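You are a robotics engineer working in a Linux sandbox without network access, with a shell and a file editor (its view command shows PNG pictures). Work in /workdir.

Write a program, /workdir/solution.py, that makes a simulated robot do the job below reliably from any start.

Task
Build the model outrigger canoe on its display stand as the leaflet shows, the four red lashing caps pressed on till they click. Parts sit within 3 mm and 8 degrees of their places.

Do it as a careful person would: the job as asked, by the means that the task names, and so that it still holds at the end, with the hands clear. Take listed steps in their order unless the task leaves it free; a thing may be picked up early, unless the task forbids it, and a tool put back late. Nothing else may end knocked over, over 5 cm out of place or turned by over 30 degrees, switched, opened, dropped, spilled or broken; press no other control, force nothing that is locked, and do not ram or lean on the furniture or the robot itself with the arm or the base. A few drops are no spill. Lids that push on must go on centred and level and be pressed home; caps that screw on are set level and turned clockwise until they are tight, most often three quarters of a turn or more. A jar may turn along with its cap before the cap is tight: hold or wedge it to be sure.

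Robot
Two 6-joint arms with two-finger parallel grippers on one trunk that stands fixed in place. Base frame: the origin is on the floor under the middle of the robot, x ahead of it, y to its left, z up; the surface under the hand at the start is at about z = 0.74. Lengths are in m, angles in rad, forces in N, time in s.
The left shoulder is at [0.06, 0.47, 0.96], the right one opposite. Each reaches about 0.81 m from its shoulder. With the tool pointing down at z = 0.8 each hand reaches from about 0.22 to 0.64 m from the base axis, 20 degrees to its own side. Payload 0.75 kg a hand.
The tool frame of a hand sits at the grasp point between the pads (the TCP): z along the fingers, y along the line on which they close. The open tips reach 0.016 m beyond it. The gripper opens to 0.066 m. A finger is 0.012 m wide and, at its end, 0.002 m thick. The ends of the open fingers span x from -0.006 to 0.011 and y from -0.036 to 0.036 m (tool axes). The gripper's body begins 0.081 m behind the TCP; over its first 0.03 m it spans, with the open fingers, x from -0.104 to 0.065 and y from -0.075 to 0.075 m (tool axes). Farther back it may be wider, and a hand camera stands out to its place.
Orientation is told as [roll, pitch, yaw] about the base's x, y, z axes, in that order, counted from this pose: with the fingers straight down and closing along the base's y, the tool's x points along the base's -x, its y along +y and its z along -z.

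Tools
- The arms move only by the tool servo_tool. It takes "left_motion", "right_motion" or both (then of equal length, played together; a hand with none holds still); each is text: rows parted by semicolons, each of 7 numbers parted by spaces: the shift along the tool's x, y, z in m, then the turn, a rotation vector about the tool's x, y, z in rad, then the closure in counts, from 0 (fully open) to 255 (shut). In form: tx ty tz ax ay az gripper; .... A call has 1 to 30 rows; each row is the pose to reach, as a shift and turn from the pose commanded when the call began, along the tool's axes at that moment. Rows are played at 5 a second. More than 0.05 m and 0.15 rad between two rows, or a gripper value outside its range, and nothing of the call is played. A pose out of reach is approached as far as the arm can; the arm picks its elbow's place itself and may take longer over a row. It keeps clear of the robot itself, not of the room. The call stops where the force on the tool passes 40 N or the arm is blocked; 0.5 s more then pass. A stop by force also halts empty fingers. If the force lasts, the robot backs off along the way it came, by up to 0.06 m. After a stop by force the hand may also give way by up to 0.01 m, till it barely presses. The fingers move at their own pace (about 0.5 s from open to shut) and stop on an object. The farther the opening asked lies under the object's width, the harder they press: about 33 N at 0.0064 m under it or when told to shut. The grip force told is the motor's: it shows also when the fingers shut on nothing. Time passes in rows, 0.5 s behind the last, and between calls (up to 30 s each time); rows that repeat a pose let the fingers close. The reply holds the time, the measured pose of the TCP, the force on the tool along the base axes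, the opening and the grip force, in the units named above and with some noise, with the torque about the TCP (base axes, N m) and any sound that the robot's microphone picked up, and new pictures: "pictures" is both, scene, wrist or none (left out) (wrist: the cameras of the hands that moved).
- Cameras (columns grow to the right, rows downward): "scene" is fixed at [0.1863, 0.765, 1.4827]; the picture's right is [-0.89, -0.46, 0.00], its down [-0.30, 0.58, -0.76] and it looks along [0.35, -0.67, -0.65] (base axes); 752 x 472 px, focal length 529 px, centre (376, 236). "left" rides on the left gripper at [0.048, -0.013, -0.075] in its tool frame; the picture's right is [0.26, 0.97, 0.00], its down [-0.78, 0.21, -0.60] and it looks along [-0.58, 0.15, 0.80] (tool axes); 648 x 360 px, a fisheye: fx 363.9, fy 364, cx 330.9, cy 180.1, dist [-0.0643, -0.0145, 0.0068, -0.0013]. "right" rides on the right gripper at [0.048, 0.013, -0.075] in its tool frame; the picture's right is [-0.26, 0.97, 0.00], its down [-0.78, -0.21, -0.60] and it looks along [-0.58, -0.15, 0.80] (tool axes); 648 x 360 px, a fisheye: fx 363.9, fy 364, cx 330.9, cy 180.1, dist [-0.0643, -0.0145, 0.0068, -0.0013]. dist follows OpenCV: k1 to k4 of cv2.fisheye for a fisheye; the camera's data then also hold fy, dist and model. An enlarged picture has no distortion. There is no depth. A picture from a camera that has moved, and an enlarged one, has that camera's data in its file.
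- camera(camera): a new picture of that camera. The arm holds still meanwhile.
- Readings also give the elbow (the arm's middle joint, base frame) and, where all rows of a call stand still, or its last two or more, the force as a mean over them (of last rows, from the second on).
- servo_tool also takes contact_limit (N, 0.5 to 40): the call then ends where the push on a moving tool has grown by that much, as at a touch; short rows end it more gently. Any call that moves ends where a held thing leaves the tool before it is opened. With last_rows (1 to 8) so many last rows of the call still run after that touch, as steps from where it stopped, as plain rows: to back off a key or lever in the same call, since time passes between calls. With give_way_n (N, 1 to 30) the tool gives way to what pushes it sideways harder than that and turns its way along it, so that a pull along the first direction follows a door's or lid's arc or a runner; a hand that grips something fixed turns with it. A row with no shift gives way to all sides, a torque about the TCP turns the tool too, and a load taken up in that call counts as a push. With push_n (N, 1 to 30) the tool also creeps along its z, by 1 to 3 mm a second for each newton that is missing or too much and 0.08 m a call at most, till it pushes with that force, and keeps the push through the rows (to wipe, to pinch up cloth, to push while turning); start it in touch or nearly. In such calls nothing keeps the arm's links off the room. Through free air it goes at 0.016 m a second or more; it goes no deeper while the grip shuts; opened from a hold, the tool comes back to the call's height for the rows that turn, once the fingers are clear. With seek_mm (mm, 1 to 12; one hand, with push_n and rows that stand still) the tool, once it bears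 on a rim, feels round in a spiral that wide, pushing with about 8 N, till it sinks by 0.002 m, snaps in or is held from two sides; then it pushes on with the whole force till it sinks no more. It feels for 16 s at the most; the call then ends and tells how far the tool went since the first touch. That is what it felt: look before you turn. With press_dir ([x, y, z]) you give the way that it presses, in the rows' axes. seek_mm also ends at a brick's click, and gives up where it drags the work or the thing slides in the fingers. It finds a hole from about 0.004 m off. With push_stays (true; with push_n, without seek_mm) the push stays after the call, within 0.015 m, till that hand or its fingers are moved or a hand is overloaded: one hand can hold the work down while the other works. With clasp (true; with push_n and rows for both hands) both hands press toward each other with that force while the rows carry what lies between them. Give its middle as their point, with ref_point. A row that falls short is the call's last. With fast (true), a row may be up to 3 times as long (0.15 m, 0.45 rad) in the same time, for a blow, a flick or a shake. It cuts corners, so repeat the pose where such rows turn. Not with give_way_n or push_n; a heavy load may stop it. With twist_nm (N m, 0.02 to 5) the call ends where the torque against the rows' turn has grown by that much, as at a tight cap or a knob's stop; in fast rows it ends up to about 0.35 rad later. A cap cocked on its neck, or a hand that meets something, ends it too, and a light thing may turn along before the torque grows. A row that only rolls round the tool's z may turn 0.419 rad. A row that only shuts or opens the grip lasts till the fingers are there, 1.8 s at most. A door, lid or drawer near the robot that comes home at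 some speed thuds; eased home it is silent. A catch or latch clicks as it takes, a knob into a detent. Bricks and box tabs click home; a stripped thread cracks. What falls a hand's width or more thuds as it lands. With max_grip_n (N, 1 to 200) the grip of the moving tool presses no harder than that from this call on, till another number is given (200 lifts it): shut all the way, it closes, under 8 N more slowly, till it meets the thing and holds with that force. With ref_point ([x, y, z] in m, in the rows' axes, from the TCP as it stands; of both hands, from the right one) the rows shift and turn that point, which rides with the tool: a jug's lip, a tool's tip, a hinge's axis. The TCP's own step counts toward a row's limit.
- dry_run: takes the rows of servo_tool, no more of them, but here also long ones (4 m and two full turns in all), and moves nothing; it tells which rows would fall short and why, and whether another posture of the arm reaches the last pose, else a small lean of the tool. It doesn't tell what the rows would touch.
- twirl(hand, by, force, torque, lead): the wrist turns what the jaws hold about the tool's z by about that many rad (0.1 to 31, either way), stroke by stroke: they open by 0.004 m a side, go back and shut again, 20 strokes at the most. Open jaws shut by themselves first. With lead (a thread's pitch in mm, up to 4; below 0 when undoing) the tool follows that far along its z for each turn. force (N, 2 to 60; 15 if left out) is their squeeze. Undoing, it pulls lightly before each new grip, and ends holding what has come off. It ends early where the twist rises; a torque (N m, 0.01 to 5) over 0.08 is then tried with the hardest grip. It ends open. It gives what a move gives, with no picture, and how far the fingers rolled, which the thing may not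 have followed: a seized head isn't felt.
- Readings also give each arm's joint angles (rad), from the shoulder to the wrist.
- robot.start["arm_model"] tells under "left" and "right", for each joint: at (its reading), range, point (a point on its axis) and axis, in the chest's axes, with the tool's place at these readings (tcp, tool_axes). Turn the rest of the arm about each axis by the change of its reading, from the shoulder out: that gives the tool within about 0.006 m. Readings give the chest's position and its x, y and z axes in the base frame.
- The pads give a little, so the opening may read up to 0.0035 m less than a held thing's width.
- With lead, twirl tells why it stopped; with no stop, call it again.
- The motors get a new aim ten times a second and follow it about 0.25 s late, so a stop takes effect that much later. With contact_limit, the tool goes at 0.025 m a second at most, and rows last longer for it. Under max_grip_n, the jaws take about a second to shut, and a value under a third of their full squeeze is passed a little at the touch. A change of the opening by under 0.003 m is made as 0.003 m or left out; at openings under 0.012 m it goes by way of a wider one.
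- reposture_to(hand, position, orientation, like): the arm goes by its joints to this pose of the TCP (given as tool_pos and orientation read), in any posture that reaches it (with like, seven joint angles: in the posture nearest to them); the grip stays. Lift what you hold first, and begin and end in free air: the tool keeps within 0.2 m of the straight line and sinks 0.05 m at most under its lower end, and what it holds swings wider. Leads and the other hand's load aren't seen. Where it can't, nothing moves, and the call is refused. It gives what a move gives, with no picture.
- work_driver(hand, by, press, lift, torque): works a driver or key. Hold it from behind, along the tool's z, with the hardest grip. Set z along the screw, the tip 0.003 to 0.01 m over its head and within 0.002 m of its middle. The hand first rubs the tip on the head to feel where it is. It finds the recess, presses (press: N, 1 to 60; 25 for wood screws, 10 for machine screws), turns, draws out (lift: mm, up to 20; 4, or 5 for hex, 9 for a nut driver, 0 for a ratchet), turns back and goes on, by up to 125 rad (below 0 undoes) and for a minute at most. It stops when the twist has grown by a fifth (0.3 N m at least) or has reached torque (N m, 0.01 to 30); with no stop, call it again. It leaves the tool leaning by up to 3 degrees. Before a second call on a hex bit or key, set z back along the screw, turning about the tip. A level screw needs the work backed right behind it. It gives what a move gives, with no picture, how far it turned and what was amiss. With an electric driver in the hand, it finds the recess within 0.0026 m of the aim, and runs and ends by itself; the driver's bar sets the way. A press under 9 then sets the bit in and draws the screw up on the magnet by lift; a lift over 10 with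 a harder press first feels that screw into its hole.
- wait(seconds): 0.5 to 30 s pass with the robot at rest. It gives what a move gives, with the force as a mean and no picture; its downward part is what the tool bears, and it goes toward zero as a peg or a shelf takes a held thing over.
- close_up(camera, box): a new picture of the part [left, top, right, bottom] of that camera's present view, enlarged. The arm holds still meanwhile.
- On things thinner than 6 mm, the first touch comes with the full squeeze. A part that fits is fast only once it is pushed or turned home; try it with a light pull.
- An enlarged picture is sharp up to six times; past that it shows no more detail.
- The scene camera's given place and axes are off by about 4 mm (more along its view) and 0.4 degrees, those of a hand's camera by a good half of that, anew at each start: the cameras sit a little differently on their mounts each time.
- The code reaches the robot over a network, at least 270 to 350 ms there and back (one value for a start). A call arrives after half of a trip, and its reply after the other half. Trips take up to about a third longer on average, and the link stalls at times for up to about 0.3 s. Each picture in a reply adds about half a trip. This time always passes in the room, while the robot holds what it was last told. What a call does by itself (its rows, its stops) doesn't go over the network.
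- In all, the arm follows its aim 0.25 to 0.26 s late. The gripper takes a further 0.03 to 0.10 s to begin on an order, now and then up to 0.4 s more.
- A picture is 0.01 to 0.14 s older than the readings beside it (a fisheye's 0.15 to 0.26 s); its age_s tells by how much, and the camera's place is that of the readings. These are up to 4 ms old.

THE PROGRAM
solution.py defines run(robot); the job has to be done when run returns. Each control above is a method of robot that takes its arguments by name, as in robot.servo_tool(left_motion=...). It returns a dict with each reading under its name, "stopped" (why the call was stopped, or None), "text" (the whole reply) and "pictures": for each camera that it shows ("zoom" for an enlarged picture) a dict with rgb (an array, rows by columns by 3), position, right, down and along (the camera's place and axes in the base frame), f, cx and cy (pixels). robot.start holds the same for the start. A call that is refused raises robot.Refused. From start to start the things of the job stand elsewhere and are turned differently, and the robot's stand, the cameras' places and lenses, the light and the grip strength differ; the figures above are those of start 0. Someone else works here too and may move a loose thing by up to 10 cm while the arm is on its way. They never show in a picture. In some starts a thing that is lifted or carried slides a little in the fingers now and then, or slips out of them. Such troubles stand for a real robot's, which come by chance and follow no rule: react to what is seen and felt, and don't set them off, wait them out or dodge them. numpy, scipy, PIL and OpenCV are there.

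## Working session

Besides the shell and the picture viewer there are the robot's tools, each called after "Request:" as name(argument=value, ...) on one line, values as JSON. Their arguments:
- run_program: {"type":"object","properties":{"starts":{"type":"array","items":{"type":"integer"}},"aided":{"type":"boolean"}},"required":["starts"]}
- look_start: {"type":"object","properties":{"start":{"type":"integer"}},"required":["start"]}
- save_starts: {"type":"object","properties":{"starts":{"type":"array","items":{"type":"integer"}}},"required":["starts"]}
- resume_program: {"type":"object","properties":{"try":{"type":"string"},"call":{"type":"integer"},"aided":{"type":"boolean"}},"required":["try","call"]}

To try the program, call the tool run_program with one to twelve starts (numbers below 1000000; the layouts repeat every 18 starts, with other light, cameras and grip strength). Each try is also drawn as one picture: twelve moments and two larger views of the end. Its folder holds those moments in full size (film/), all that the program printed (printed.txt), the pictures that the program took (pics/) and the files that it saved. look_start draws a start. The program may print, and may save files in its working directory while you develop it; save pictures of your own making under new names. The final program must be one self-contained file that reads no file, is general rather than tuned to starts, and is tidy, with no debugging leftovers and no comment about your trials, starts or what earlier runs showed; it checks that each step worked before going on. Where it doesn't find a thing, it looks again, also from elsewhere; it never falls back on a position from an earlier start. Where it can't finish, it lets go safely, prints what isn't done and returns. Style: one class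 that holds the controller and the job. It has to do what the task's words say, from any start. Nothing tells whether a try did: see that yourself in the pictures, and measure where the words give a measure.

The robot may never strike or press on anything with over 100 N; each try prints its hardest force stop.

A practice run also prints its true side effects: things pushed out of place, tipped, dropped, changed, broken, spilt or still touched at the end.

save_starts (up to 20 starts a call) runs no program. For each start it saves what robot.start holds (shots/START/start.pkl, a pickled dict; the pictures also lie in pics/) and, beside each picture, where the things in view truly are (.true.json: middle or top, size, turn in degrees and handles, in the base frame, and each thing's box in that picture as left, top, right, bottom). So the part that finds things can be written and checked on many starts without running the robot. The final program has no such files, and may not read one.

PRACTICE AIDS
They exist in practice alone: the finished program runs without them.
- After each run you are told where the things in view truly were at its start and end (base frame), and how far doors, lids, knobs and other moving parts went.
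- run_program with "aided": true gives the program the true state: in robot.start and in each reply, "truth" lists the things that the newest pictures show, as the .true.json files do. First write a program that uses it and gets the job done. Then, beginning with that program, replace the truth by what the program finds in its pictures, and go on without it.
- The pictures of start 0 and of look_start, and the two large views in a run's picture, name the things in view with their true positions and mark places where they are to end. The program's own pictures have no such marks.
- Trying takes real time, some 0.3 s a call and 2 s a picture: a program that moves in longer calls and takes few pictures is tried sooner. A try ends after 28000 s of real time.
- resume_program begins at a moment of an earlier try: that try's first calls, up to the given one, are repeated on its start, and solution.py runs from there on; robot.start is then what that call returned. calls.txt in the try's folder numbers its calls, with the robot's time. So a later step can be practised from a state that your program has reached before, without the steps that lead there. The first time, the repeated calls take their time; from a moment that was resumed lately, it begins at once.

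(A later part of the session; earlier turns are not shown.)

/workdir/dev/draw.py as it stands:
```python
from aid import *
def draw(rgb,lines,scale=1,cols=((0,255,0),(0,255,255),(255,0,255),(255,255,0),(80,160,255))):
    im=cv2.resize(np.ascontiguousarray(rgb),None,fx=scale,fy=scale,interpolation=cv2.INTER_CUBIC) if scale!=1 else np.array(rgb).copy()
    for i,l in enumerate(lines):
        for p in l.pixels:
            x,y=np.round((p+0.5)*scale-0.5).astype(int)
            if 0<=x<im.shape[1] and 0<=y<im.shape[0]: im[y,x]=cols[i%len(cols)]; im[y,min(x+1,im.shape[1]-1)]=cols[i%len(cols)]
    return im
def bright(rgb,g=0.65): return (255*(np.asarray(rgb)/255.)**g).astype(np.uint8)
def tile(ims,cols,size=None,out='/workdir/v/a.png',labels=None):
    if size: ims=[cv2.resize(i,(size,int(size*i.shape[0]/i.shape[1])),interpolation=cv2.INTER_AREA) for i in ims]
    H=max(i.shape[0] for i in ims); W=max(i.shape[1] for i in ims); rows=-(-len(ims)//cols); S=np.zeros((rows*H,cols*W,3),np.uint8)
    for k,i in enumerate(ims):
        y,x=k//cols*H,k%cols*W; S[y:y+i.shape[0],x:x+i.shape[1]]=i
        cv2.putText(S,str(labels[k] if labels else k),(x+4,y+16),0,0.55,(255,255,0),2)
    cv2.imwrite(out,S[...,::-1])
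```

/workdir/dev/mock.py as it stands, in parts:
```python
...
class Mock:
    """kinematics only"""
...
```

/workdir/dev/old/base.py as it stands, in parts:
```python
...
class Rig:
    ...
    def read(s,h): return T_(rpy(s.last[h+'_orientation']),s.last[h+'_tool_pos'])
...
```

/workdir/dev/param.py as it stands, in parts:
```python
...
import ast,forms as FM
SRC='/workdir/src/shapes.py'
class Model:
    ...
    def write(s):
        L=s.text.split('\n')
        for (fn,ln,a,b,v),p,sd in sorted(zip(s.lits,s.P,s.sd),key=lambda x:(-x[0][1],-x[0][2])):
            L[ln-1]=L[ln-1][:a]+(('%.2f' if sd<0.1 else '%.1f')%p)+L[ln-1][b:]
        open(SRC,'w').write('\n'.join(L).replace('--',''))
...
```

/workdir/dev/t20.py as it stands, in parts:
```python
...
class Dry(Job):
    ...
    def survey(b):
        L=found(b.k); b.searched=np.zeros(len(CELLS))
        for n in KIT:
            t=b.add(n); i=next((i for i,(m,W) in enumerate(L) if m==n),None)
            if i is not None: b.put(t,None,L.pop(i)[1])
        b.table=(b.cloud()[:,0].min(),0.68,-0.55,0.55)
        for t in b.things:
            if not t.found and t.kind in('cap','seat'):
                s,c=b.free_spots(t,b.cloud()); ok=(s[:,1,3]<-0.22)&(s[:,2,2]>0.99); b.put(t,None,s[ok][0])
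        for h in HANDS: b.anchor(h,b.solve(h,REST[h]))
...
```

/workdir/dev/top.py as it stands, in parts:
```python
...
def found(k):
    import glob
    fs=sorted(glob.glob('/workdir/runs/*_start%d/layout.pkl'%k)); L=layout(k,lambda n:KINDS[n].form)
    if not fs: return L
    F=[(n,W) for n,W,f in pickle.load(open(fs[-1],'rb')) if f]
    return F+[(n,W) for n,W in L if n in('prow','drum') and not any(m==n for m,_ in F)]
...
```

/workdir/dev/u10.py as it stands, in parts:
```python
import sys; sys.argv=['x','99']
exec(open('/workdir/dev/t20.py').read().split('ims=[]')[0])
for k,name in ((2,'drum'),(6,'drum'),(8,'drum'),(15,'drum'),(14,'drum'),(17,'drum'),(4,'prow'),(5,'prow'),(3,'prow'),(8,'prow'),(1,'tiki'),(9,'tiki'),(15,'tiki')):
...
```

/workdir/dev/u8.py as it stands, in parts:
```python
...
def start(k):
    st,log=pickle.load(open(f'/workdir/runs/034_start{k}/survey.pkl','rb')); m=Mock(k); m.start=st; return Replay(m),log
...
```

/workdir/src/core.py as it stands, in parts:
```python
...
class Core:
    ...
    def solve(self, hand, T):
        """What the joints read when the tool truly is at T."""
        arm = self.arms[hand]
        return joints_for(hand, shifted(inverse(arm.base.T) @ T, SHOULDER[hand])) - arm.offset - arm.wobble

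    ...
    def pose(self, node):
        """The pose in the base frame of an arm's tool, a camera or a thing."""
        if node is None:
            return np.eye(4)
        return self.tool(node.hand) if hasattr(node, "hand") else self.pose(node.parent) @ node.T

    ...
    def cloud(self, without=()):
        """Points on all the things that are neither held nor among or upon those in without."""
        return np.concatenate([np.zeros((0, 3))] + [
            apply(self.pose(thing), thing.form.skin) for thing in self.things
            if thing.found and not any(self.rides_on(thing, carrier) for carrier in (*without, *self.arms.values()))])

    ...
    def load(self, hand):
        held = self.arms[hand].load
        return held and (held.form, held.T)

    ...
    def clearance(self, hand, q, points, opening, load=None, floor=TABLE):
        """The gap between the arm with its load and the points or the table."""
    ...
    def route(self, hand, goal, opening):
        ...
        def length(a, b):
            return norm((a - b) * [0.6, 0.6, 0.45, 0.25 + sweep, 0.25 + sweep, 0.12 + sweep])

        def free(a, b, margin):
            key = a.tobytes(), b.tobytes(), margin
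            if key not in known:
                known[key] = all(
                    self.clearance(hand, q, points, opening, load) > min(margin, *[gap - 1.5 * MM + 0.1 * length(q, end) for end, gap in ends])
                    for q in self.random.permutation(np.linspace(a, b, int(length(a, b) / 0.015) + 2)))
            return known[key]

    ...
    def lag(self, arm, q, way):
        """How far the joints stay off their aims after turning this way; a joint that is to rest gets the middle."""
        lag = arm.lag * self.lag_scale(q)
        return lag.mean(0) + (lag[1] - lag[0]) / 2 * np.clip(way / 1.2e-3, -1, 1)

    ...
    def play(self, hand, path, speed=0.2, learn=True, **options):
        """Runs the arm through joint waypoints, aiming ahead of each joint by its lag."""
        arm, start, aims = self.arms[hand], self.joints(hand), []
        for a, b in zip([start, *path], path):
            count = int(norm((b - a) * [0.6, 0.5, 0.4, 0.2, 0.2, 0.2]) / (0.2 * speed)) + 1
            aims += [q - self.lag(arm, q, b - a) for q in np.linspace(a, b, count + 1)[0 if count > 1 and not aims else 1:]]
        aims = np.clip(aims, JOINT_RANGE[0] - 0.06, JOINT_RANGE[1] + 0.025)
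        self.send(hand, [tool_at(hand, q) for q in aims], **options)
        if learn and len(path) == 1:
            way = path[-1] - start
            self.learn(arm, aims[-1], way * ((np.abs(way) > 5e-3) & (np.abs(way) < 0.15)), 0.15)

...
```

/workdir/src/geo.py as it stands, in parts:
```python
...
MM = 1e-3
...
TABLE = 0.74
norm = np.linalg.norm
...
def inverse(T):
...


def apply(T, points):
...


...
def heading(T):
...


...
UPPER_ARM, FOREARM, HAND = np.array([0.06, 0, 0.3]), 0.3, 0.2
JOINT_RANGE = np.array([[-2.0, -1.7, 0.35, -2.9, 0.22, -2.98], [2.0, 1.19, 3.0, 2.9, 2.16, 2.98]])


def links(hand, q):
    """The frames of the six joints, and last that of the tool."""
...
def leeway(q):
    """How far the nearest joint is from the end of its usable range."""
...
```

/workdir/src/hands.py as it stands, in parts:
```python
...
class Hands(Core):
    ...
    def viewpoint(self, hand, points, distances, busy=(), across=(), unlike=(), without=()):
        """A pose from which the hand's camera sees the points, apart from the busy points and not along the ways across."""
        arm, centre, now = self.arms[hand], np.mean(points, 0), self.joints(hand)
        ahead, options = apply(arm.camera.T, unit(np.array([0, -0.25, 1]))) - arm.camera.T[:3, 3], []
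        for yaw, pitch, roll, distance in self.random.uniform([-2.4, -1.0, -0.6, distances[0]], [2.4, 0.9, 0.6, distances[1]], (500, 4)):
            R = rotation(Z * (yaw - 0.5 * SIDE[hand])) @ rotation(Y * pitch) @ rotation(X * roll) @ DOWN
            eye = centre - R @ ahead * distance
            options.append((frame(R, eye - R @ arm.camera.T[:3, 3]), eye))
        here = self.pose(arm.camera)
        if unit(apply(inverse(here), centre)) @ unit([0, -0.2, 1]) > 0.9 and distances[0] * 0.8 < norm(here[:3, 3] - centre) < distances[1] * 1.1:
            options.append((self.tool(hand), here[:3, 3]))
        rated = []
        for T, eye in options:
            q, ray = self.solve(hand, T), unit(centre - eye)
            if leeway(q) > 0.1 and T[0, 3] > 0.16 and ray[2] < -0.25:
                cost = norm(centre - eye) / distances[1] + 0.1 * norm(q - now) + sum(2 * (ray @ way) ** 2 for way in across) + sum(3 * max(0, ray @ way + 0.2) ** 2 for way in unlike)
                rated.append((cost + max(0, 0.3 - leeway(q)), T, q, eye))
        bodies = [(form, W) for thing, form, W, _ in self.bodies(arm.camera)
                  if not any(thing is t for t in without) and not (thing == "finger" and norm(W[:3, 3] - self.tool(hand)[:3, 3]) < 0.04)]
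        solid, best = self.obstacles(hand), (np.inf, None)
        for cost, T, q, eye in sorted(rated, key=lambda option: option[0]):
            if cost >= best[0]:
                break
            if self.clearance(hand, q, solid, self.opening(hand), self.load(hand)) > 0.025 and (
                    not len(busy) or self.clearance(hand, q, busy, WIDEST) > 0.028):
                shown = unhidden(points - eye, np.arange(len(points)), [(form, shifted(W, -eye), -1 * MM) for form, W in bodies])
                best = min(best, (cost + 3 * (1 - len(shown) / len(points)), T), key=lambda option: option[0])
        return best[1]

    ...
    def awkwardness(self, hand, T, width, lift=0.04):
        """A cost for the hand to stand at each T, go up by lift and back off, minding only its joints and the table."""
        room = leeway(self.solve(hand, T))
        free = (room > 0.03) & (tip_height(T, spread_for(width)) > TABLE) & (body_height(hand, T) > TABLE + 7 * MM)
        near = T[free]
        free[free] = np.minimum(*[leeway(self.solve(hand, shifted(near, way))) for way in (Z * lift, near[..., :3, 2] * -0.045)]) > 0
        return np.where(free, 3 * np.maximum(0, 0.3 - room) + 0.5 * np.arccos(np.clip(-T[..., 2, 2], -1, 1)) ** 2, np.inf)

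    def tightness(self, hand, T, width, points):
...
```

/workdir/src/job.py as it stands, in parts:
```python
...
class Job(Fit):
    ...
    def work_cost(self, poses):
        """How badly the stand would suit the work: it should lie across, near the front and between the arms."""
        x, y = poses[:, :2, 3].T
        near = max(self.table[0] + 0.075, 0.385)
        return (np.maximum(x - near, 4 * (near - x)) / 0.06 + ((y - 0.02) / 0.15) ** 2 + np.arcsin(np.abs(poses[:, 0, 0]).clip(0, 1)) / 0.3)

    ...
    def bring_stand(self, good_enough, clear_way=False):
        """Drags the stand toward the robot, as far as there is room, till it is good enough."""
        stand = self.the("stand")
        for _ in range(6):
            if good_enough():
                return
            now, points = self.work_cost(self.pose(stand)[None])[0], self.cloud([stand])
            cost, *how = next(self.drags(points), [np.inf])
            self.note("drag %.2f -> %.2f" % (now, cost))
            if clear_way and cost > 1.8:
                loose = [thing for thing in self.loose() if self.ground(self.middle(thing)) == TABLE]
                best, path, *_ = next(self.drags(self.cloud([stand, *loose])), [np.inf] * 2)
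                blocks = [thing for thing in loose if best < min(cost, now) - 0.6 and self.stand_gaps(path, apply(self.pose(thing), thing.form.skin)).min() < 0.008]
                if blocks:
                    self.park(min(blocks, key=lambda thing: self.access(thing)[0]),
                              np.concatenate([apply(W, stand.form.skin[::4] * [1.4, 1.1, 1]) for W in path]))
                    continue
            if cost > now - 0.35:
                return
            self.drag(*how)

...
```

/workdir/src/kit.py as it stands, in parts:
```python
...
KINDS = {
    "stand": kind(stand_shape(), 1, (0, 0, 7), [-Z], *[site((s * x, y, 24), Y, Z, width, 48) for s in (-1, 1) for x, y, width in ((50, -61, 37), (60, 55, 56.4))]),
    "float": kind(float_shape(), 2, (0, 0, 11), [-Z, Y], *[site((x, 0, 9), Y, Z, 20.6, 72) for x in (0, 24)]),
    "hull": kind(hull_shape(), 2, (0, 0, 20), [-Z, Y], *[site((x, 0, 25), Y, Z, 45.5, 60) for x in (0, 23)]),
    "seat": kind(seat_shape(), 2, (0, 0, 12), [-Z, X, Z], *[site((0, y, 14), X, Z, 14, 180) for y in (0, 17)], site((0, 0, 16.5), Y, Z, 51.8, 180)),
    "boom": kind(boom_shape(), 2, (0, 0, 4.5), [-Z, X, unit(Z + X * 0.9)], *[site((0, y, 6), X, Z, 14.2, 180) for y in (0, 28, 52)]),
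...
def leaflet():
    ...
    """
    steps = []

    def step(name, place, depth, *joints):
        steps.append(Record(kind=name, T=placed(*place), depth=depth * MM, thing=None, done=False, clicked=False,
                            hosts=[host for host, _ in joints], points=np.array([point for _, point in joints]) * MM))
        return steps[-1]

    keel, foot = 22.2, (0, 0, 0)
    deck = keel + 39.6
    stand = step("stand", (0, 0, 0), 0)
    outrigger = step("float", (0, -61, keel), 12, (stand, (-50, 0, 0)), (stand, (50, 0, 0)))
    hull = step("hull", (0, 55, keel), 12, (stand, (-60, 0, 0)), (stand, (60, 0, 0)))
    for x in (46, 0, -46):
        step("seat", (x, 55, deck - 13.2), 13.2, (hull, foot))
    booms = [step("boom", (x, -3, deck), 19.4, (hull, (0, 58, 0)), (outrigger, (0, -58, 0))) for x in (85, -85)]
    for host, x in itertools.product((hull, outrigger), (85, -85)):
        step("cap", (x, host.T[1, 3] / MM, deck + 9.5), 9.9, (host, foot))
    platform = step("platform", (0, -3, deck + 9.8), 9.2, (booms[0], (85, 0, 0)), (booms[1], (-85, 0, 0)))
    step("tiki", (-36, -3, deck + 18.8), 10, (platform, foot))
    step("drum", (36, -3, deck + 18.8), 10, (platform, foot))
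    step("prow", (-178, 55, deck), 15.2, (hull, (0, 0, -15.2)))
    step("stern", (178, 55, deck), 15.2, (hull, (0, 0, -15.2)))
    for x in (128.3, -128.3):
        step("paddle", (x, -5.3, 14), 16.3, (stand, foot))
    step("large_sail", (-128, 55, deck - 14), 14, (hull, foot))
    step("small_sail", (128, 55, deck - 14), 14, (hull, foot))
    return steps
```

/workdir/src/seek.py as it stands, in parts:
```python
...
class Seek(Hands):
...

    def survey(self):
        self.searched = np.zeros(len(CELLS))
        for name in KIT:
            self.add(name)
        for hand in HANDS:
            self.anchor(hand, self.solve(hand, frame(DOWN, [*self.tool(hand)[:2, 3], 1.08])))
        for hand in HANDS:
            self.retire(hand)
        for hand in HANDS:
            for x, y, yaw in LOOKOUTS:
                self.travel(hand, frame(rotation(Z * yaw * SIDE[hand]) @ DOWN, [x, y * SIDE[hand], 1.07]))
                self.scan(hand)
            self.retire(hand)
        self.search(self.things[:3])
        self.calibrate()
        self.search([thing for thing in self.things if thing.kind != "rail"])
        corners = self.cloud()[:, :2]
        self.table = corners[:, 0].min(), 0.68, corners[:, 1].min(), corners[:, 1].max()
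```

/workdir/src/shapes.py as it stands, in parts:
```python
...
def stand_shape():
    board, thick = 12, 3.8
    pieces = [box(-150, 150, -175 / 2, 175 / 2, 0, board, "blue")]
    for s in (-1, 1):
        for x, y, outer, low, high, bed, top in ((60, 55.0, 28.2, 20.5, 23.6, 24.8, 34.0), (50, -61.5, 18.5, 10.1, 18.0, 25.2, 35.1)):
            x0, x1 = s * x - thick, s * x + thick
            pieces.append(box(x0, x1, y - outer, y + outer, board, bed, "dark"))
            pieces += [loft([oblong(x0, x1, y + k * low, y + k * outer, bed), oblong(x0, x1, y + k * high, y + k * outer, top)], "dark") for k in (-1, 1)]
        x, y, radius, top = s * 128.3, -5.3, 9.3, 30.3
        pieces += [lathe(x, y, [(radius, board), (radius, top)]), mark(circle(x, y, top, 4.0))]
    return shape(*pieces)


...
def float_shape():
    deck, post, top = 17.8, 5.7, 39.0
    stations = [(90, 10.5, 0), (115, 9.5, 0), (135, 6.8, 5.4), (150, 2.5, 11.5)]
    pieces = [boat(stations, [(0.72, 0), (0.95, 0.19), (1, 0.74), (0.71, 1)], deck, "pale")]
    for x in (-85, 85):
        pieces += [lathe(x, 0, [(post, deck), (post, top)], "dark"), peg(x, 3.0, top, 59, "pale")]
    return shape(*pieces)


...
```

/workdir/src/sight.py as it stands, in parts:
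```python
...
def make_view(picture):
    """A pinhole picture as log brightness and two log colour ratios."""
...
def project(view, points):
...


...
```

```bash
cd /workdir; python - <<'E'
import re
p='src/shapes.py'; s=open(p).read()
s=s.replace("deck, post, top = 17.0, 5.7, 38.7","deck, post, top = 17.8, 5.7, 39.0")
s=s.replace("[(90, 10.5, 0), (115, 9.9, 0), (135, 6.8, 4.9), (150, 2.5, 11.2)]","[(90, 10.5, 0), (115, 9.5, 0), (135, 6.8, 5.4), (150, 2.5, 11.5)]")
s=s.replace("[(0.66, 0), (0.91, 0.19), (1, 0.79), (0.66, 1)]","[(0.72, 0), (0.95, 0.19), (1, 0.74), (0.71, 1)]")
s=s.replace("(50, -61.0, 18.5, 10.1, 17.4, 24.8, 34.9)","(50, -61.5, 18.5, 10.1, 18.0, 25.2, 35.1)")
open(p,'w').write(s)
E
sed -n 17,28p src/shapes.py; grep -n "rel\b\|insp" runs/036_start10/log.txt | head -60
```

```text
def hull_shape():
    deck, beam, well, notch = 39.4, 23.4, (68.7, 14.3), 7.2
    stations = [(70, beam, 0), (110, 21.8, 0), (140, 19.4, 1.1), (165, 16.2, 4.8), (185, 13.0, 14.7), (205, 7.3, 25.5)]
    pieces = [boat(stations, [(0.64, 0), (0.89, 0.29), (1, 1)], deck, "rust"), mark(oblong(-well[0], well[0], -well[1], well[1], deck))]
    for (x, a, b), s in itertools.product(((128, 4.5, 4.5), (178, 7.1, 3.6)), (-1, 1)):
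        pieces.append(mark(oblong(s * x - a, s * x + a, -b, b, deck)))
    pieces += [peg(x, 3.0, deck, 59, "pale") for x in (-85, 85)]
    for x, j, k in itertools.product((-46, 0, 46), (-1, 1), (-1, 1)):
        pieces.append(mark([(x + j * notch, k * well[1], deck), (x + j * notch, k * beam, deck)], closed=False))
    return shape(*pieces, cuts=[(x - 7, x + 7, -30, 30, 38, 42) for x in (-46, 0, 46)])


93:[91 163s]   insp [0.7  0.35] [0.69 0.33] rel [-1.3 -1.4 30.2  0.6 -0.1 -0.1]
301:[273 675s]   insp [0.72 0.36] [0.64 0.72] rel [ 0.2  0.8 32.8  0.  -1.   0.4]
302:[277 679s]   insp [0.75 0.52] [0.62 0.67] rel [-1.2 -0.3 30.5 -0.4 -0.3 -0.8]
303:[281 684s]   insp [0.72 0.46] [0.57 0.7 ] rel [-0.9 -0.7 14.9 -0.4  0.2 -0. ]
316:[297 714s]   insp [0.71 0.5 ] [0.55 0.68] rel [ 1.1 -1.2  1.6 -0.9 -1.8  0.2]
324:[308 732s]   insp [0.73 0.58] [0.63 0.69] rel [-0.3 -1.2 -0.7 -0.7 -0.1 -0.1]
330:[321 766s]   insp [0.75 0.47] [0.81 0.62] rel [-6.4 -0.7 20.4 -0.6  1.2 -0. ]
331:[325 770s]   insp [0.76 0.62] [0.8  0.59] rel [-2.8 -3.1  7.7 -0.6  0.6 -0.2]
339:[341 792s]   insp [0.74 0.68] [0.8  0.61] rel [-0.1 -0.  -2.4 -0.1  0.2 -0. ]
340:[345 797s]   insp [0.77 0.59] [0.77 0.58] rel [ 0.3 -0.4 -2.  -0.2  0.1 -0.1]
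370:[413 941s]   insp [0.76 0.75] [0.63 0.76] rel [-1.7 -0.4 32.3  0.7 -0.6  0.2]
371:[417 945s]   insp [0.7  0.74] [0.63 0.73] rel [ 0.7 -1.6 16.5 -0.3 -0.5 -0.1]
378:[431 965s]   insp [0.74 0.76] [0.69 0.79] rel [ 0.4 -0.4  0.4 -0.2 -1.   0.2]
379:[435 971s]   insp [0.79 0.77] [0.7  0.73] rel [ 0.4  0.6 -0.3  0.1 -1.1 -0.1]
385:[448 1001s]   insp [0.77 0.73] [0.64 0.67] rel [ 1.5  0.4 30.5  1.4  2.9  0.2]
386:[452 1006s]   insp [0.73 0.6 ] [0.58 0.82] rel [ 1.2 -1.2 15.  -0.5 -0.9  0.1]
393:[461 1019s]   insp [0.76 0.69] [0.76 0.79] rel [-0.2  0.2 -0.  -0.  -1.6  0. ]
394:[465 1024s]   insp [0.78 0.76] [0.71 0.83] rel [-0.1  0.3 -0.2  0.5 -1.1  0. ]
400:[479 1056s]   insp [0.71 0.79] [0.64 0.64] rel [ 2.3  0.3 29.8  0.4  1.3 -0.3]
401:[483 1061s]   insp [0.69 0.75] [0.65 0.77] rel [ 0.5  0.7 17.2  0.4 -0.5  0.4]
406:[494 1076s]   insp [0.68 0.69] [0.7 0.8] rel [-0.  -0.5  0.5 -0.2  0.3 -0.1]
407:[498 1081s]   insp [0.8  0.77] [0.71 0.82] rel [-0.2 -0.3  0.   0.2  1.9  0.4]
413:[510 1115s]   insp [0.76 0.81 0.67] [0.74 0.77 0.73] rel [ 1.1 -2.8 36.4 -1.  -0.8 -0.2]
414:[514 1119s]   insp [0.76 0.82 0.66] [0.74 0.79 0.74] rel [ 0.2 -0.7 21.7 -0.2  0.3  0.1]
422:[527 1136s]   insp [0.78 0.79 0.51] [0.77 0.76 0.67] rel [0.1 0.9 1.4 1.5 0.1 0.1]
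429:[537 1148s]   insp [0.74 0.79 0.71] [0.75 0.77 0.74] rel [-0.4 -0.2  0.5  0.2 -0.2  0.1]
441:[565 1226s]   insp [0.67 0.81 0.69] [0.75 0.81 0.75] rel [ 0.7 -1.4 34.7 -0.4 -0.3  0.8]
442:[569 1230s]   insp [0.71 0.83 0.77] [0.73 0.81 0.76] rel [-1.4  0.1 21.5 -0.3  0.3 -0.2]
450:[578 1240s]   insp [0.76 0.81 0.43] [0.74 0.8  0.38] rel [-1.1  0.3 -0.6  1.8 -0.2 -0.6]
451:[582 1246s]   insp [0.79 0.82 0.72] [0.73 0.81 0.73] rel [ 0.5  0.1  0.3  0.2 -0.8  0.2]
457:[593 1269s]   insp [0.56 0.78] [0.6 0.8] rel [ 2.4 -0.4 26.2 -0.8 -0.6 -0.1]
458:[597 1274s]   insp [0.55 0.8 ] [0.63 0.82] rel [ 0.6 -0.1 11.7  0.2 -0.3 -0.6]
462:[608 1287s]   insp [0.65 0.8 ] [0.72 0.78] rel [ 0.5 -0.4 -0.4 -0.6 -0.   0. ]
463:[612 1292s]   insp [0.71 0.81] [0.79 0.8 ] rel [ 0.2  0.3 -0.3  0.5 -0.3  0.6]
469:[626 1329s]   insp [0.41 0.78] [0.69 0.77] rel [-2.7 -1.8 25.8  0.6  0.8  0.1]
471:[630 1329s]   insp [0.5  0.79] [0.81 0.76] rel [-2.2 -2.5 26.9 -4.2 -4.4 -0.4]
472:[634 1338s]   insp [0.45 0.78] [0.76 0.72] rel [ 0.8 -0.9 11.9 -0.3 -0.  -0.6]
474:[638 1338s]   insp [0.45 0.78] [0.75 0.75] rel [ 0.3 -1.2 11.7 -1.1  0.7 -1.4]
478:[643 1348s]   insp [0.42 0.78] [0.79 0.71] rel [ 0.4 -0.3  1.4 -0.7 -1.8  0.6]
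480:[647 1348s]   insp [0.45 0.79] [0.78 0.75] rel [ 0.8 -0.1  1.4  0.8 -3.7  0.3]
481:[651 1357s]   insp [0.5 0.8] [0.82 0.77] rel [ 0.4  0.1 -0.1  0.3 -2.2  0.4]
```

```bash
cd /workdir/dev; export OMP_NUM_THREADS=1 OPENBLAS_NUM_THREADS=1; python top.py; python - <<'E'
from top import *
for k in range(18):
    L=found(k); W=[W for n,W in L if n=='stand'][0]
    s=[W for n,W in L if 'sail' in n]
    print(k,(W[:2,3]*1e3).round(),round(np.degrees(heading(W))),'sail x',[round(w[0,3]*1e3) for w in s],len(L))
E
```

```text
0 [608.  41.] -78 sail x [622, 621, 620] 25
1 [645.  94.] -94 sail x [661, 660, 662] 24
2 [568.  50.] -90 sail x [610, 610, 610] 20
3 [577. 109.] -98 sail x [610, 610, 610] 20
4 [529.  57.] -89 sail x [567, 566, 567] 22
5 [664. 181.] -5 sail x [607, 606, 607] 24
6 [491.   2.] -89 sail x [510, 510, 510] 20
7 [536.  15.] -94 sail x [560, 560, 560] 20
8 [568.   0.] -90 sail x [610, 610, 610] 20
9 [633. 111.] -96 sail x [660, 660, 660] 20
10 [523.  46.] -84 sail x [561, 560, 559] 25
11 [550. -10.] 72 sail x [570, 569, 569] 25
12 [527. -48.] -104 sail x [561, 563, 559] 24
13 [652. 102.] 177 sail x [566, 565, 563] 25
14 [532.  70.] -88 sail x [560, 560, 560] 20
15 [512. -13.] -91 sail x [562, 562, 560] 25
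16 [520. -76.] -92 sail x [565, 565, 564] 24
17 [536.  84.] -95 sail x [560, 560, 560] 20
```

View /workdir/v/a.png

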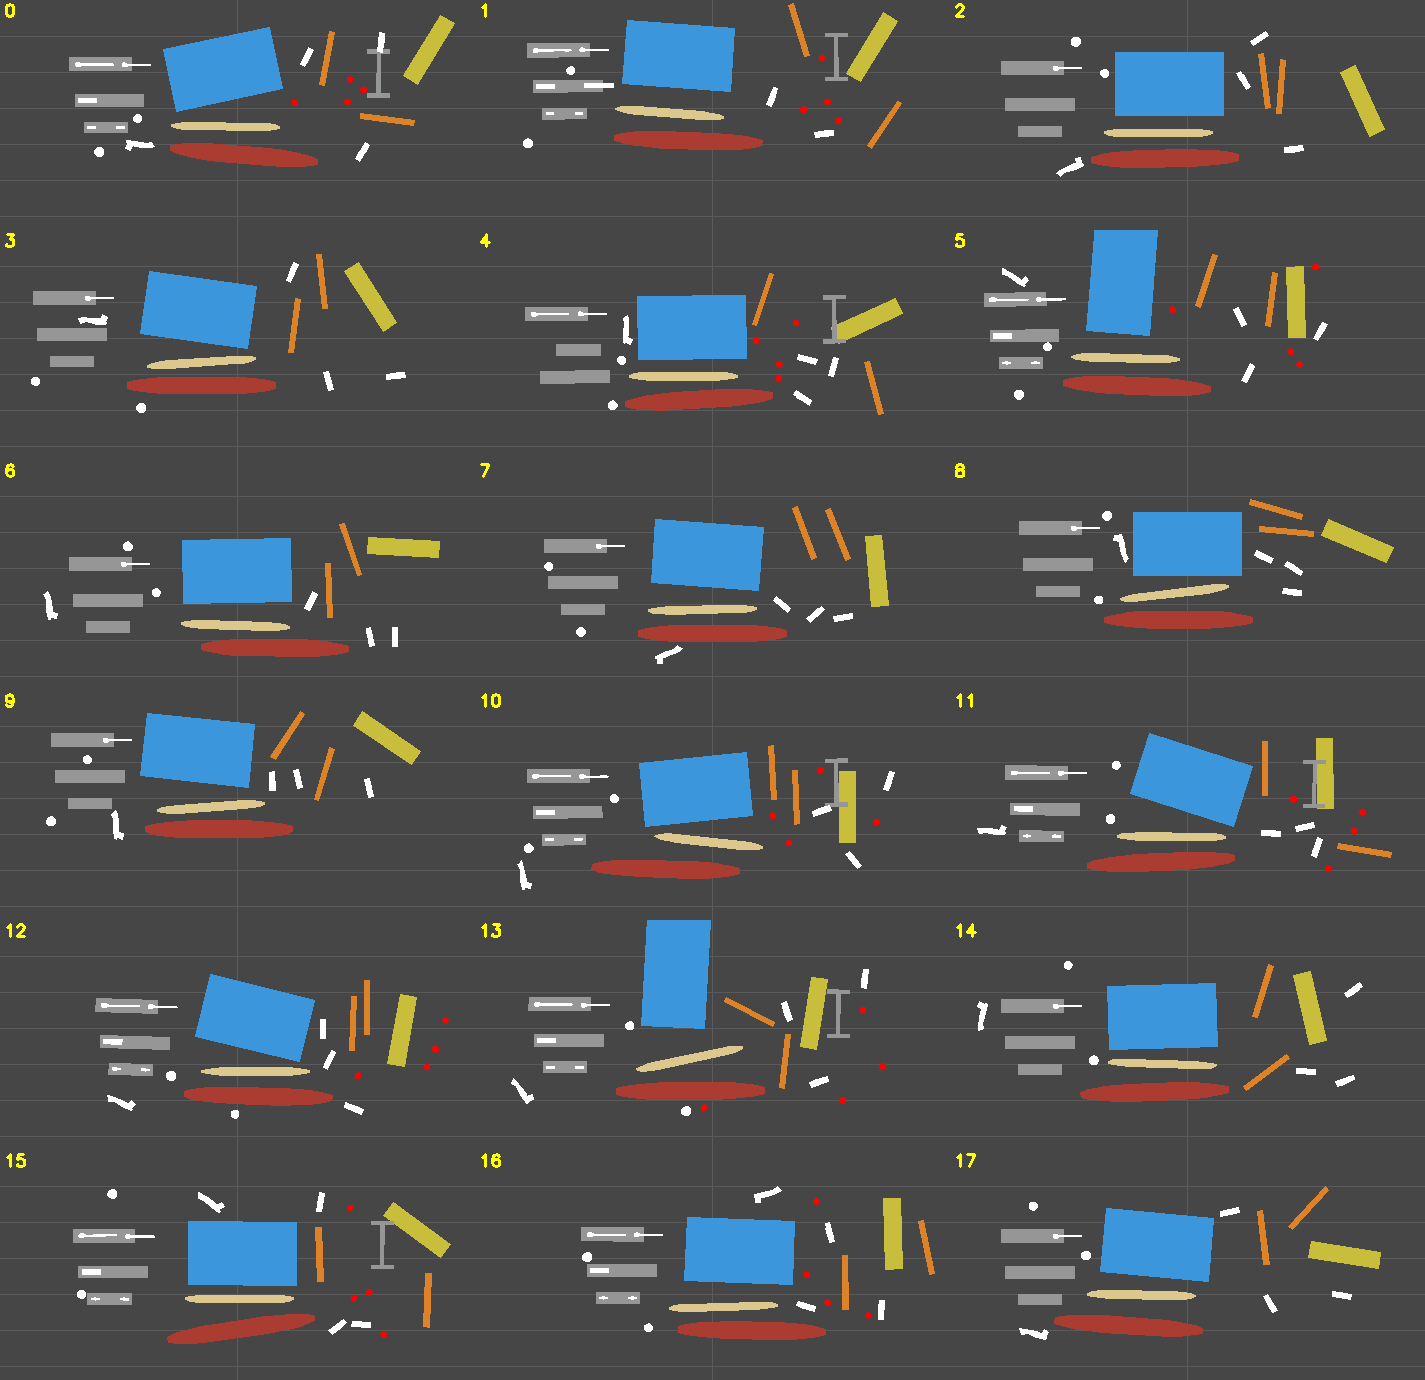

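```bash
cd /workdir/runs; for d in 034* 035* 036*; do echo $d $(grep -h "confirm .*rack" $d/log.txt | sed -E 's/.*confirm (.)[a-z]*_rack \[(np.float64\()?([0-9.]+)\)?\] /\1 \3 /; s/\[ *([0-9]+)\. +([0-9-]+)\..*/@\1,\2/' | tr '\n' ';'); done; grep -n "rack\|known" 036_start4/log.txt | head -30; sed -n 100,127p ../src/forms.py; grep -n "def paddle_rack_shape" -B12 -A16 ../src/shapes.py
```

```text
034_start0
034_start13
034_start15
034_start5
035_start1
035_start11
035_start13
035_start15
035_start16
035_start5
036_start0 p 0.76 @528,362;s 0.74 @629,388;p 0.76 @452,371;
036_start10 s 0.55 False;p 0.55 False;p 0.38 False;p 0.78 @459,405;s 0.72 @560,430;p 0.83 @383,415;
036_start12 p 0.71 @387,309;p 0.76 @465,296;s 0.71 @566,322;
036_start4 p 0.55 False;s 0.57 False;p 0.59 @456,362;s 0.72 @561,420;p 0.64 @391,378;
1:[6 14s] known []
8:[9 14s]   try paddle_rack [0.656 0.878 0.828]
9:[10 14s] confirm paddle_rack [np.float64(0.55)] False
18:[16 28s] known [0.732 0.711 0.739 0.711]
19:[16 28s]   try sail_rack [0.549 0.87  0.734]
20:[17 28s] confirm sail_rack [np.float64(0.57)] False
21:[17 28s]   try paddle_rack [0.634 0.833 1.   ]
22:[18 28s] confirm paddle_rack [np.float64(0.59)] [456. 362. 752.]
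33:[25 40s] known [0.5   0.716]
34:[25 40s]   try sail_rack [0.752 0.763 1.   ]
35:[26 40s] confirm sail_rack [np.float64(0.72)] [561. 420. 748.]
46:[33 50s] known [0.692 0.781 0.569 0.754 0.744]
51:[38 60s] known [0.702 0.728 0.757   nan 0.7  ]
62:[45 68s] known [0.724 0.718 0.771 0.687 0.792]
67:[49 75s] known [0.582 0.687 0.756 0.664]
70:[52 80s] known [0.773 0.559 0.703 0.624 0.816]
80:[76 133s] known [0.797 0.569]
82:[79 142s] known [0.832 0.821 0.672 0.789]
84:[82 153s] known [0.808 0.644]
86:[84 159s] known [0.458]
88:[87 167s] known [0.8]
90:[89 174s] known [0.76  0.798 0.79    nan   nan]
92:[92 183s] known [0.457   nan 0.778   nan]
93:[92 183s]   try post_rack [0.659 0.798 0.719]
94:[93 183s] confirm post_rack [np.float64(0.64)] [391. 378. 748.]
96:[96 192s] known [0.832]
98:[98 196s] known [0.823 0.735 0.737 0.785 0.782]
100:[100 201s] known [0.684 0.791   nan   nan   nan]
102:[104 214s] known [0.754 0.747]
104:[106 219s] known [0.773 0.751 0.764 0.22  0.803]
def shape(*pieces, cuts=()):
    """Joins pieces to a shape; edges within the boxes in cuts are left out."""
    edges = np.concatenate([piece.edges for piece in pieces])
    lumps = [lump for piece in pieces for lump in piece.lumps]
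    tones = np.array([list(TONES).index(piece.tone or "table") for piece in pieces for _ in piece.lumps])
    planes, skin = np.tile([0, 0, 0, -1.0], (len(lumps), FACES, 1)), []
    for i, lump in enumerate(lumps):
        hull = ConvexHull(lump)
        faces = largest_faces(hull)
        planes[i, :len(faces)] = faces
        for corners, plane in zip(lump[hull.simplices], hull.equations):
            n = int(norm(corners - np.roll(corners, 1, 0), axis=1).max() / (4 * MM)) + 1
            u, v = np.triu_indices(n + 1)
            points = np.c_[u, v - u, n - v] / n @ corners
            skin.append(np.c_[points, np.tile([*plane[:3], i], (len(points), 1))])
    skin = np.concatenate(skin)
    skin = skin[np.unique((skin[:, :3] / (4 * MM)).round(), axis=0, return_index=True)[1]]
    centres = np.array([(lump.min(0) + lump.max(0)) / 2 for lump in lumps])
    corners = np.concatenate(lumps)
    centre, hull = (corners.min(0) + corners.max(0)) / 2, ConvexHull(corners)
    bounds = np.r_[np.c_[np.eye(3), -corners.max(0)], np.c_[-np.eye(3), corners.min(0)]]
    tones = tones[skin[:, 6].astype(int)]
    return Record(edges=edges, sharp=(edges[:, 2] * edges[:, 3]).sum(1) < 0.85, cuts=np.reshape(cuts, (-1, 3, 2)) * MM,
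                  planes=planes, centres=centres, radii=np.array([norm(p - c, axis=1).max() for p, c in zip(lumps, centres)]),
                  skin=skin[:, :3], normals=skin[:, 3:6], lumps=lumps, templates={},
                  tones=tones, tone=np.bincount(tones, (tones > 0) * (0.1 + (skin[:, 5] > 0.3))).argmax(),
                  hull=np.r_[largest_faces(hull), bounds], corners=corners[hull.vertices],
                  centre=centre, radius=norm(corners - centre, axis=1).max(), levers=norm(np.ptp(corners, axis=0) * (1 - np.eye(3)), axis=1) / 2)
109-    return sail_shape(229.9, [(2, 224.4), (25.0, 206.1), (48.8, 219.3)], spar, "beige")
110-
111-
112-def small_sail_shape():
113-    spar = [(3, 49.0), (15.6, 52.5), (28.8, 59.3), (41.7, 69.4), (53.2, 83.2), (61.8, 102.1), (66.0, 138.1), (62.5, 165.7), (51.7, 200.9)]
114-    return sail_shape(169.9, [(2, 164.5), (18.7, 145.5), (35.3, 158.6)], spar, "red")
115-
116-
117-def rack_shape(length, half, top, apart, hole):
118-    return shape(box(-length, length, -half, half, 0, top, "pale"), *[mark(np.add(hole, [x, 0, top])) for x in (-apart, apart)])
119-
120-
121:def paddle_rack_shape():
122-    return rack_shape(60.3, 15.0, 20.8, 40.3, circle(0, 0, 0, 3.9))
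123-
124-
125-def post_rack_shape():
126-    a, b = 7.0, 3.5
127-    return rack_shape(95.5, 16.0, 18.6, 75.4, oblong(-a, a, -b, b, 0))
128-
129-
130-def sail_rack_shape():
131-    a = 4.5
132-    return rack_shape(85.6, 18.2, 18.1, 66.0, oblong(-a, a, -a, a, 0))
133-
134-
135-def rail_shape():
136-    half, length, cross, top = 4.7, 61.2, 30.4, 4.4
137-    return shape(box(-half, half, -length, length, 0, top, "pale"), *[box(-cross, cross, y - half, y + half, 0, top, "pale") for y in (-length, length)])grep: 034_start0/log.txt: No such file or directory
grep: 034_start13/log.txt: No such file or directory
grep: 034_start15/log.txt: No such file or directory
grep: 034_start5/log.txt: No such file or directory
grep: 035_start1/log.txt: No such file or directory
grep: 035_start11/log.txt: No such file or directory
grep: 035_start13/log.txt: No such file or directory
grep: 035_start15/log.txt: No such file or directory
grep: 035_start16/log.txt: No such file or directory
grep: 035_start5/log.txt: No such file or directory
```

```bash
cd /workdir; sed -n 1,30p src/sight.py; sed -n 176,267p src/sight.py
```

```text
from shapes import *

# ------------------------------------------------------------------ edges in pictures

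DIRECTIONS = 12
CHANNELS = np.array([[0.35, 0.45, 0.2], [1.5, -1.5, 0], [0.55, 0.55, -1.1]], np.float32)


def camera_frame(picture):
    u, _, v = np.linalg.svd(np.array([picture["right"], picture["down"], picture["along"]]).T)
    return frame(u @ v, picture["position"])


def make_view(picture):
    """A pinhole picture as log brightness and two log colour ratios."""
    rgb = np.asarray(picture["rgb"])
    image = np.log(cv2.GaussianBlur(rgb.astype(np.float32), (0, 0), 0.8) + 14) @ CHANNELS.T
    image[..., 1:] = cv2.GaussianBlur(image[..., 1:], (0, 0), 0.8)
    return Record(rgb=rgb, image=image, f=picture["f"], centre=np.array([picture["cx"], picture["cy"]]) - 0.5,
                  size=np.array(rgb.shape[1::-1]), distances=None, tones=None)


def project(view, points):
    return points[..., :2] / np.maximum(points[..., 2:], 1e-3) * view.f + view.centre


def inside(view, points):
    pixels = project(view, points)
    return (points[..., 2] > 0.03) & (pixels > 4).all(-1) & (pixels < view.size - 5).all(-1)


BEARINGS = np.array([rotation(Z * 2.4 * i) @ [math.sqrt(1 - z * z), 0, z] for i, z in enumerate(np.linspace(-0.995, 0.995, 200))])
EDGE, AHEAD, SKIN, AROUND = slice(0, 64), slice(64, 128), slice(128, 168), slice(168, 192)


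def tone_maps(view):
    """For each tone, how likely each pixel has it."""
    if view.tones is None:
        odds = np.array([np.exp(-0.5 * (((view.image - np.float32(view.table + mean)) / np.float32(wide)) ** 2) @ np.ones(3, np.float32))
                         for mean, wide in TONES.values()])
        view.tones = odds / (odds + odds[0] + 0.01)
    return view.tones


def open_pixels(view, covers):
    """The pixels that none of the covers fills."""
    mask = np.ones(view.size[::-1], np.uint8)
    for form, T, _ in covers:
        for lump in form.lumps:
            points = apply(T, lump)
            if points[:, 2].max() > 0.02:
                points[:, 2] = np.maximum(points[:, 2], 0.012)
                cv2.fillConvexPoly(mask, cv2.convexHull(project(view, points).astype(np.int32)), 0)
    return np.pad(cv2.erode(mask, np.ones((7, 7), np.uint8))[2:-2, 2:-2], 2) > 0


def template(form, bearing):
    """What shows of a shape from one bearing, as points with a tone: on its edges, just ahead on these, on its skin and around it."""
    if bearing not in form.templates:
        R = swing(BEARINGS[bearing], -Z)
        T = frame(R, Z * 0.35 - R @ form.centre)
        line = outline(Record(f=900, centre=np.full(2, 4000), size=np.full(2, 8000)), form, T)
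        edge = np.searchsorted(np.cumsum(emphasis(line.normals)), np.linspace(0.004, 0.996, EDGE.stop))
        facing = np.nonzero((form.normals @ BEARINGS[bearing] > 0.3) & (form.tones > 0))[0]
        shown = unhidden(apply(T, form.skin), thinned(facing, 160), [(form, T, -0.2 * MM)])
        inward = unit(form.centres[norm(form.centres - form.skin[shown, None], axis=2).argmin(1)] - form.skin[shown])
        around = np.concatenate([line.points + side * 4 * MM * np.c_[line.normals, 0 * line.share] for side in (-1, 1)])
        around = apply(inverse(T), around[~hidden(form, T, 2 * around, 2 * MM)])
        parts = ((line.local[edge], 0), (line.local[edge] + MM * line.ways[edge], 0),
                 (form.skin[shown] + 0.7 * MM * inward, form.tones[shown]), (around, form.tone))
        form.templates[bearing] = np.concatenate([
            np.resize(thinned(np.c_[points, tone + 0 * points[:, 0]], part.stop - part.start), (part.stop - part.start, 4))
            for (points, tone), part in zip(parts, (EDGE, AHEAD, SKIN, AROUND))], dtype=np.float32)
    return form.templates[bearing]


def likeness(views, form, poses, tolerance):
    """For each pose: how well the shape's edges and its tones match the views' free pixels, and the share that lies on those."""
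    sums = 0
    for view in views:
        R, p = np.split((view.back @ poses)[:, :3].astype(np.float32), [3], 2)
        bearings, which = np.unique((((R * -p).sum(1) - form.centre) @ BEARINGS.T).argmax(1), return_inverse=True)
        model = np.array([template(form, bearing) for bearing in bearings])[which]
        pixels = project(view, model[..., :3] @ R.transpose(0, 2, 1) + p.transpose(0, 2, 1))
        x, y = np.moveaxis(np.clip(pixels + 0.5, 0, view.size - 1).astype(int), -1, 0)
        shown, values = view.free[y, x], tone_maps(view)[model[..., 3].astype(int), y, x]
        values[:, EDGE] = closeness(view, pixels[:, EDGE], (pixels[:, AHEAD] - pixels[:, EDGE])[..., ::-1] * [-1, 1],
                                    2 + tolerance * view.f / np.median(norm(p, axis=1)))
        sums = sums + np.array([[(values * shown)[:, part].sum(1), shown[:, part].sum(1)] for part in (EDGE, SKIN, AROUND)])
    edges, skin, around = sums[:, 0] / (sums[:, 1] + 0.1)
    return np.c_[edges, skin - 0.6 * around, sums[0, 1] / EDGE.stop / len(views)]


def merit(likes):
    """One number from the three that likeness gives; what is hidden counts as a mediocre match."""
    return 0.4 + (likes[..., :2] @ [0.6, 0.4] - 0.4) * likes[..., 2]


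def best_poses(views, form, poses, shift, turn, pivot, count=20, axes=np.eye(3)):
    """Keeps the poses that match best and improves them, in steps that start at shift (mm) and turn about the axes.

    Gives the distinct poses that are left, the best first, and their likeness.
    """
    random, shift, turn = np.random.default_rng(0), np.broadcast_to(shift, 3) * MM, np.broadcast_to(turn, 3)
    pixel = min(np.median(norm((view.back @ poses)[:, :3, 3], axis=1)) / view.f for view in views)
    reach, scale = max(shift.max(), turn.max() * form.radius / 2), 1.0
    marks = form.centre + form.radius * np.r_[np.eye(3), np.zeros((1, 3))] * 0.5
    while True:
        likes = np.concatenate([likeness(views, form, part, scale * reach) for part in np.array_split(poses, len(poses) // 1500 + 1)])
        rest, best = np.argsort(-merit(likes))[:40 * count], []
        spots = marks @ poses[:, :3, :3].transpose(0, 2, 1) + poses[:, None, :3, 3]
        while len(rest) and len(best) < count:
            best.append(rest[0])
            rest = rest[norm(spots[rest] - spots[rest[0]], axis=2).mean(1) > max(1.5 * scale * reach, 0.25 * form.radius)]
        poses, scale = poses[best], scale * 0.62
        if scale * reach < 0.5 * pixel:
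            return poses, likes[best]
        steps = random.normal(size=(len(poses), 40, 6)) * np.r_[shift, turn] * scale * np.linspace(0, 1.8, 40)[:, None]
        steps, poses = steps.reshape(-1, 6), np.repeat(poses, 40, 0)
        fixed = poses[:, :3, :3] @ pivot + poses[:, :3, 3]
        poses[:, :3, :3] = Rotation.from_rotvec(steps[:, 3:] @ axes.T).as_matrix() @ poses[:, :3, :3]
        poses[:, :3, 3] = fixed + steps[:, :3] @ axes.T - poses[:, :3, :3] @ pivot
```

```bash
cd /workdir; python - <<'E'
def sub(p,a,b,n=1):
    s=open(p).read(); assert s.count(a)>=1,(p,a); open(p,'w').write(s.replace(a,b) if n==0 else s.replace(a,b,n))
sub('src/kit.py','keel, foot = 22.2, (0, 0, 0)','keel, foot = 21.3, (0, 0, 0)')
sub('src/kit.py','(0, -61, keel)','(0, -61.2, keel)')
sub('src/kit.py','step("hull", (0, 55, keel)','step("hull", (0, 55.6, keel)')
s=open('src/kit.py').read()
s=s.replace('(x, 55, deck - 13.2)','(x, 55.6, deck - 13.2)').replace('(-178, 55, deck)','(-178, 55.6, deck)').replace('(178, 55, deck)','(178, 55.6, deck)').replace('(-128, 55, deck - 14)','(-128, 55.6, deck - 14)').replace('(128, 55, deck - 14)','(128, 55.6, deck - 14)').replace(', -3, deck',', -2.8, deck')
open('src/kit.py','w').write(s)
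sub('src/geo.py','[[-2.0, -1.7, 0.35,','[[-2.0, -1.7, 0.47,')
sub('src/geo.py','''2.16, 2.98]])
''','''2.16, 2.98]])
# With the elbow bent less than this, the joints' friction can read as a collision.
STRETCHED = 0.92
''')
open('src/geo.py','a').write('''

def legs(a, b):
    """The waypoints of a move from a to b in which a stretched arm's shoulder and elbow never turn against each other."""
    way, path = b - a, []
    if min(a[2], b[2]) > STRETCHED or way[1] * way[2] > -1e-6:
        return [b]
    ends = np.linspace(a, b, int(abs(way[1]) / 0.08) + 2)
    for p, q in zip(ends, ends[1:]):
        upper_corner = np.where((np.arange(6) == 1) == (way[1] < 0), q, p)
        path += [upper_corner, q] if min(p[2], q[2]) < STRETCHED else [q]
    return path
''')
sub('src/core.py','''        for a, b in zip([start, *path], path):
            count = int(norm((b - a) * [0.6, 0.5, 0.4, 0.2, 0.2, 0.2]) / (0.2 * speed)) + 1
            aims += [q - self.lag(arm, q, b - a) for q in np.linspace(a, b, count + 1)[0 if count > 1 and not aims else 1:]]
''','''        path = [q for a, b in zip([start, *path], path) for q in legs(a, b)]
        for a, b in zip([start, *path], path):
            way, stretched = b - a, min(a[2], b[2]) < STRETCHED
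            count = int(norm(way * [0.6, 0.5, 0.4, 0.2, 0.2, 0.2]) / (0.2 * speed)) + 1
            way[1:3] += stretched * 0.9e-3 * np.sign(way[1] + way[2])
            aims += [q - self.lag(arm, q, way) for q in np.linspace(a, b, count + 1)[0 if stretched or count > 1 and not aims else 1:]]
''')
sub('src/core.py','''                known[key] = all(
                    self.clearance(hand, q, points, opening, load) > min(margin, *[gap - 1.5 * MM + 0.1 * length(q, end) for end, gap in ends])
                    for q in self.random.permutation(np.linspace(a, b, int(length(a, b) / 0.015) + 2)))
''','''                path = [a, *legs(a, b)]
                samples = np.concatenate([np.linspace(p, q, int(length(p, q) / 0.015) + 2) for p, q in zip(path, path[1:])])
                known[key] = all(
                    self.clearance(hand, q, points, opening, load) > min(margin, *[gap - 1.5 * MM + 0.1 * length(q, end) for end, gap in ends])
                    for q in self.random.permutation(samples))
''')
sub('src/hands.py','''        room = leeway(self.solve(hand, T))
''','''        q = self.solve(hand, T)
        room = leeway(q)
''')
sub('src/hands.py','''        return np.where(free, 3 * np.maximum(0, 0.3 - room) + 0.5 * np.arccos(np.clip(-T[..., 2, 2], -1, 1)) ** 2, np.inf)
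''','''        lean = np.arccos(np.clip(-T[..., 2, 2], -1, 1))
        return np.where(free, 3 * np.maximum(0, 0.3 - room) + 4 * np.maximum(0, STRETCHED + 0.1 - q[..., 2]) + 0.5 * lean**2, np.inf)
''')
sub('src/hands.py','if leeway(q) > 0.1 and T[0, 3] > 0.16','if leeway(q) > 0.1 and q[2] > STRETCHED + 0.05 and T[0, 3] > 0.16')
sub('src/job.py','near = max(self.table[0] + 0.075, 0.385)','near = max(self.table[0] + 0.085, 0.385)')
sub('src/job.py','if clear_way and cost > 1.8:','if clear_way and cost > 1:')
sub('src/job.py','best < min(cost, now) - 0.6','best < min(cost, now) - 0.4')
sub('src/seek.py','''        corners = self.cloud()[:, :2]
        self.table = corners[:, 0].min(), 0.68, corners[:, 1].min(), corners[:, 1].max()
''','''        spots = self.cloud()[:, :2]
        self.table = self.front_edge(spots[:, 0].min()), 0.68, spots[:, 1].min(), spots[:, 1].max()
''')
sub('src/seek.py','''    def survey(self):''','''    def front_edge(self, nearest):
        """How far ahead the table begins: the last straight line across the scene's picture before the nearest thing."""
        view = make_view(self.robot.start["pictures"]["scene"])
        x, y = np.meshgrid(np.arange(0.1, nearest + 0.02, 0.002), np.arange(-0.5, 0.5, 0.01))
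        pixels = project(view, apply(inverse(self.pose(self.scene)), np.dstack([x, y, TABLE + 0 * x])))
        strip = cv2.remap(view.image, pixels.astype(np.float32), None, cv2.INTER_LINEAR)
        change = np.median(norm(strip[:, 6:] - strip[:, :-6], axis=2), 0)
        return min(nearest, x[0, 3:-3][change > 0.6 * change.max()].max())

    def survey(self):''')
sub('dev/t20.py',"b.table=(b.cloud()[:,0].min(),0.68,-0.55,0.55)","b.table=(b.front_edge(b.cloud()[:,0].min()),0.68,-0.55,0.55)")
E
cd dev; export OMP_NUM_THREADS=1 OPENBLAS_NUM_THREADS=1; python - <<'E'
from mock import *
from top import *
from job import *
import glob
for d in sorted(glob.glob('/workdir/shots/*'),key=lambda d:int(d.split('/')[-1])):
    k=int(d.split('/')[-1]); m=Mock(k); m.start=pickle.load(open(d+'/start.pkl','rb')); b=Job(m); L=found(k%18); near=min(apply(W,KINDS[n].form.corners)[:,0].min() for n,W in L)
    s=[W for n,W in L if 'sail' in n][0][0,3]
    print(k,round(near*1e3),round(b.front_edge(near)*1e3),round(s*1e3-310),end=' | ')
E
```

```text
0 337 188 312 | 1 384 356 351 | 2 311 308 300 | 3 293 186 300 | 4 287 172 257 | 5 330 180 297 | 6 253 210 200 | 7 233 182 250 | 8 333 172 300 | 9 385 348 350 | 10 246 190 251 | 11 295 186 260 | 12 250 248 251 | 13 257 180 256 | 14 296 174 250 | 15 263 244 252 | 16 274 246 255 | 17 273 258 250 | 
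```

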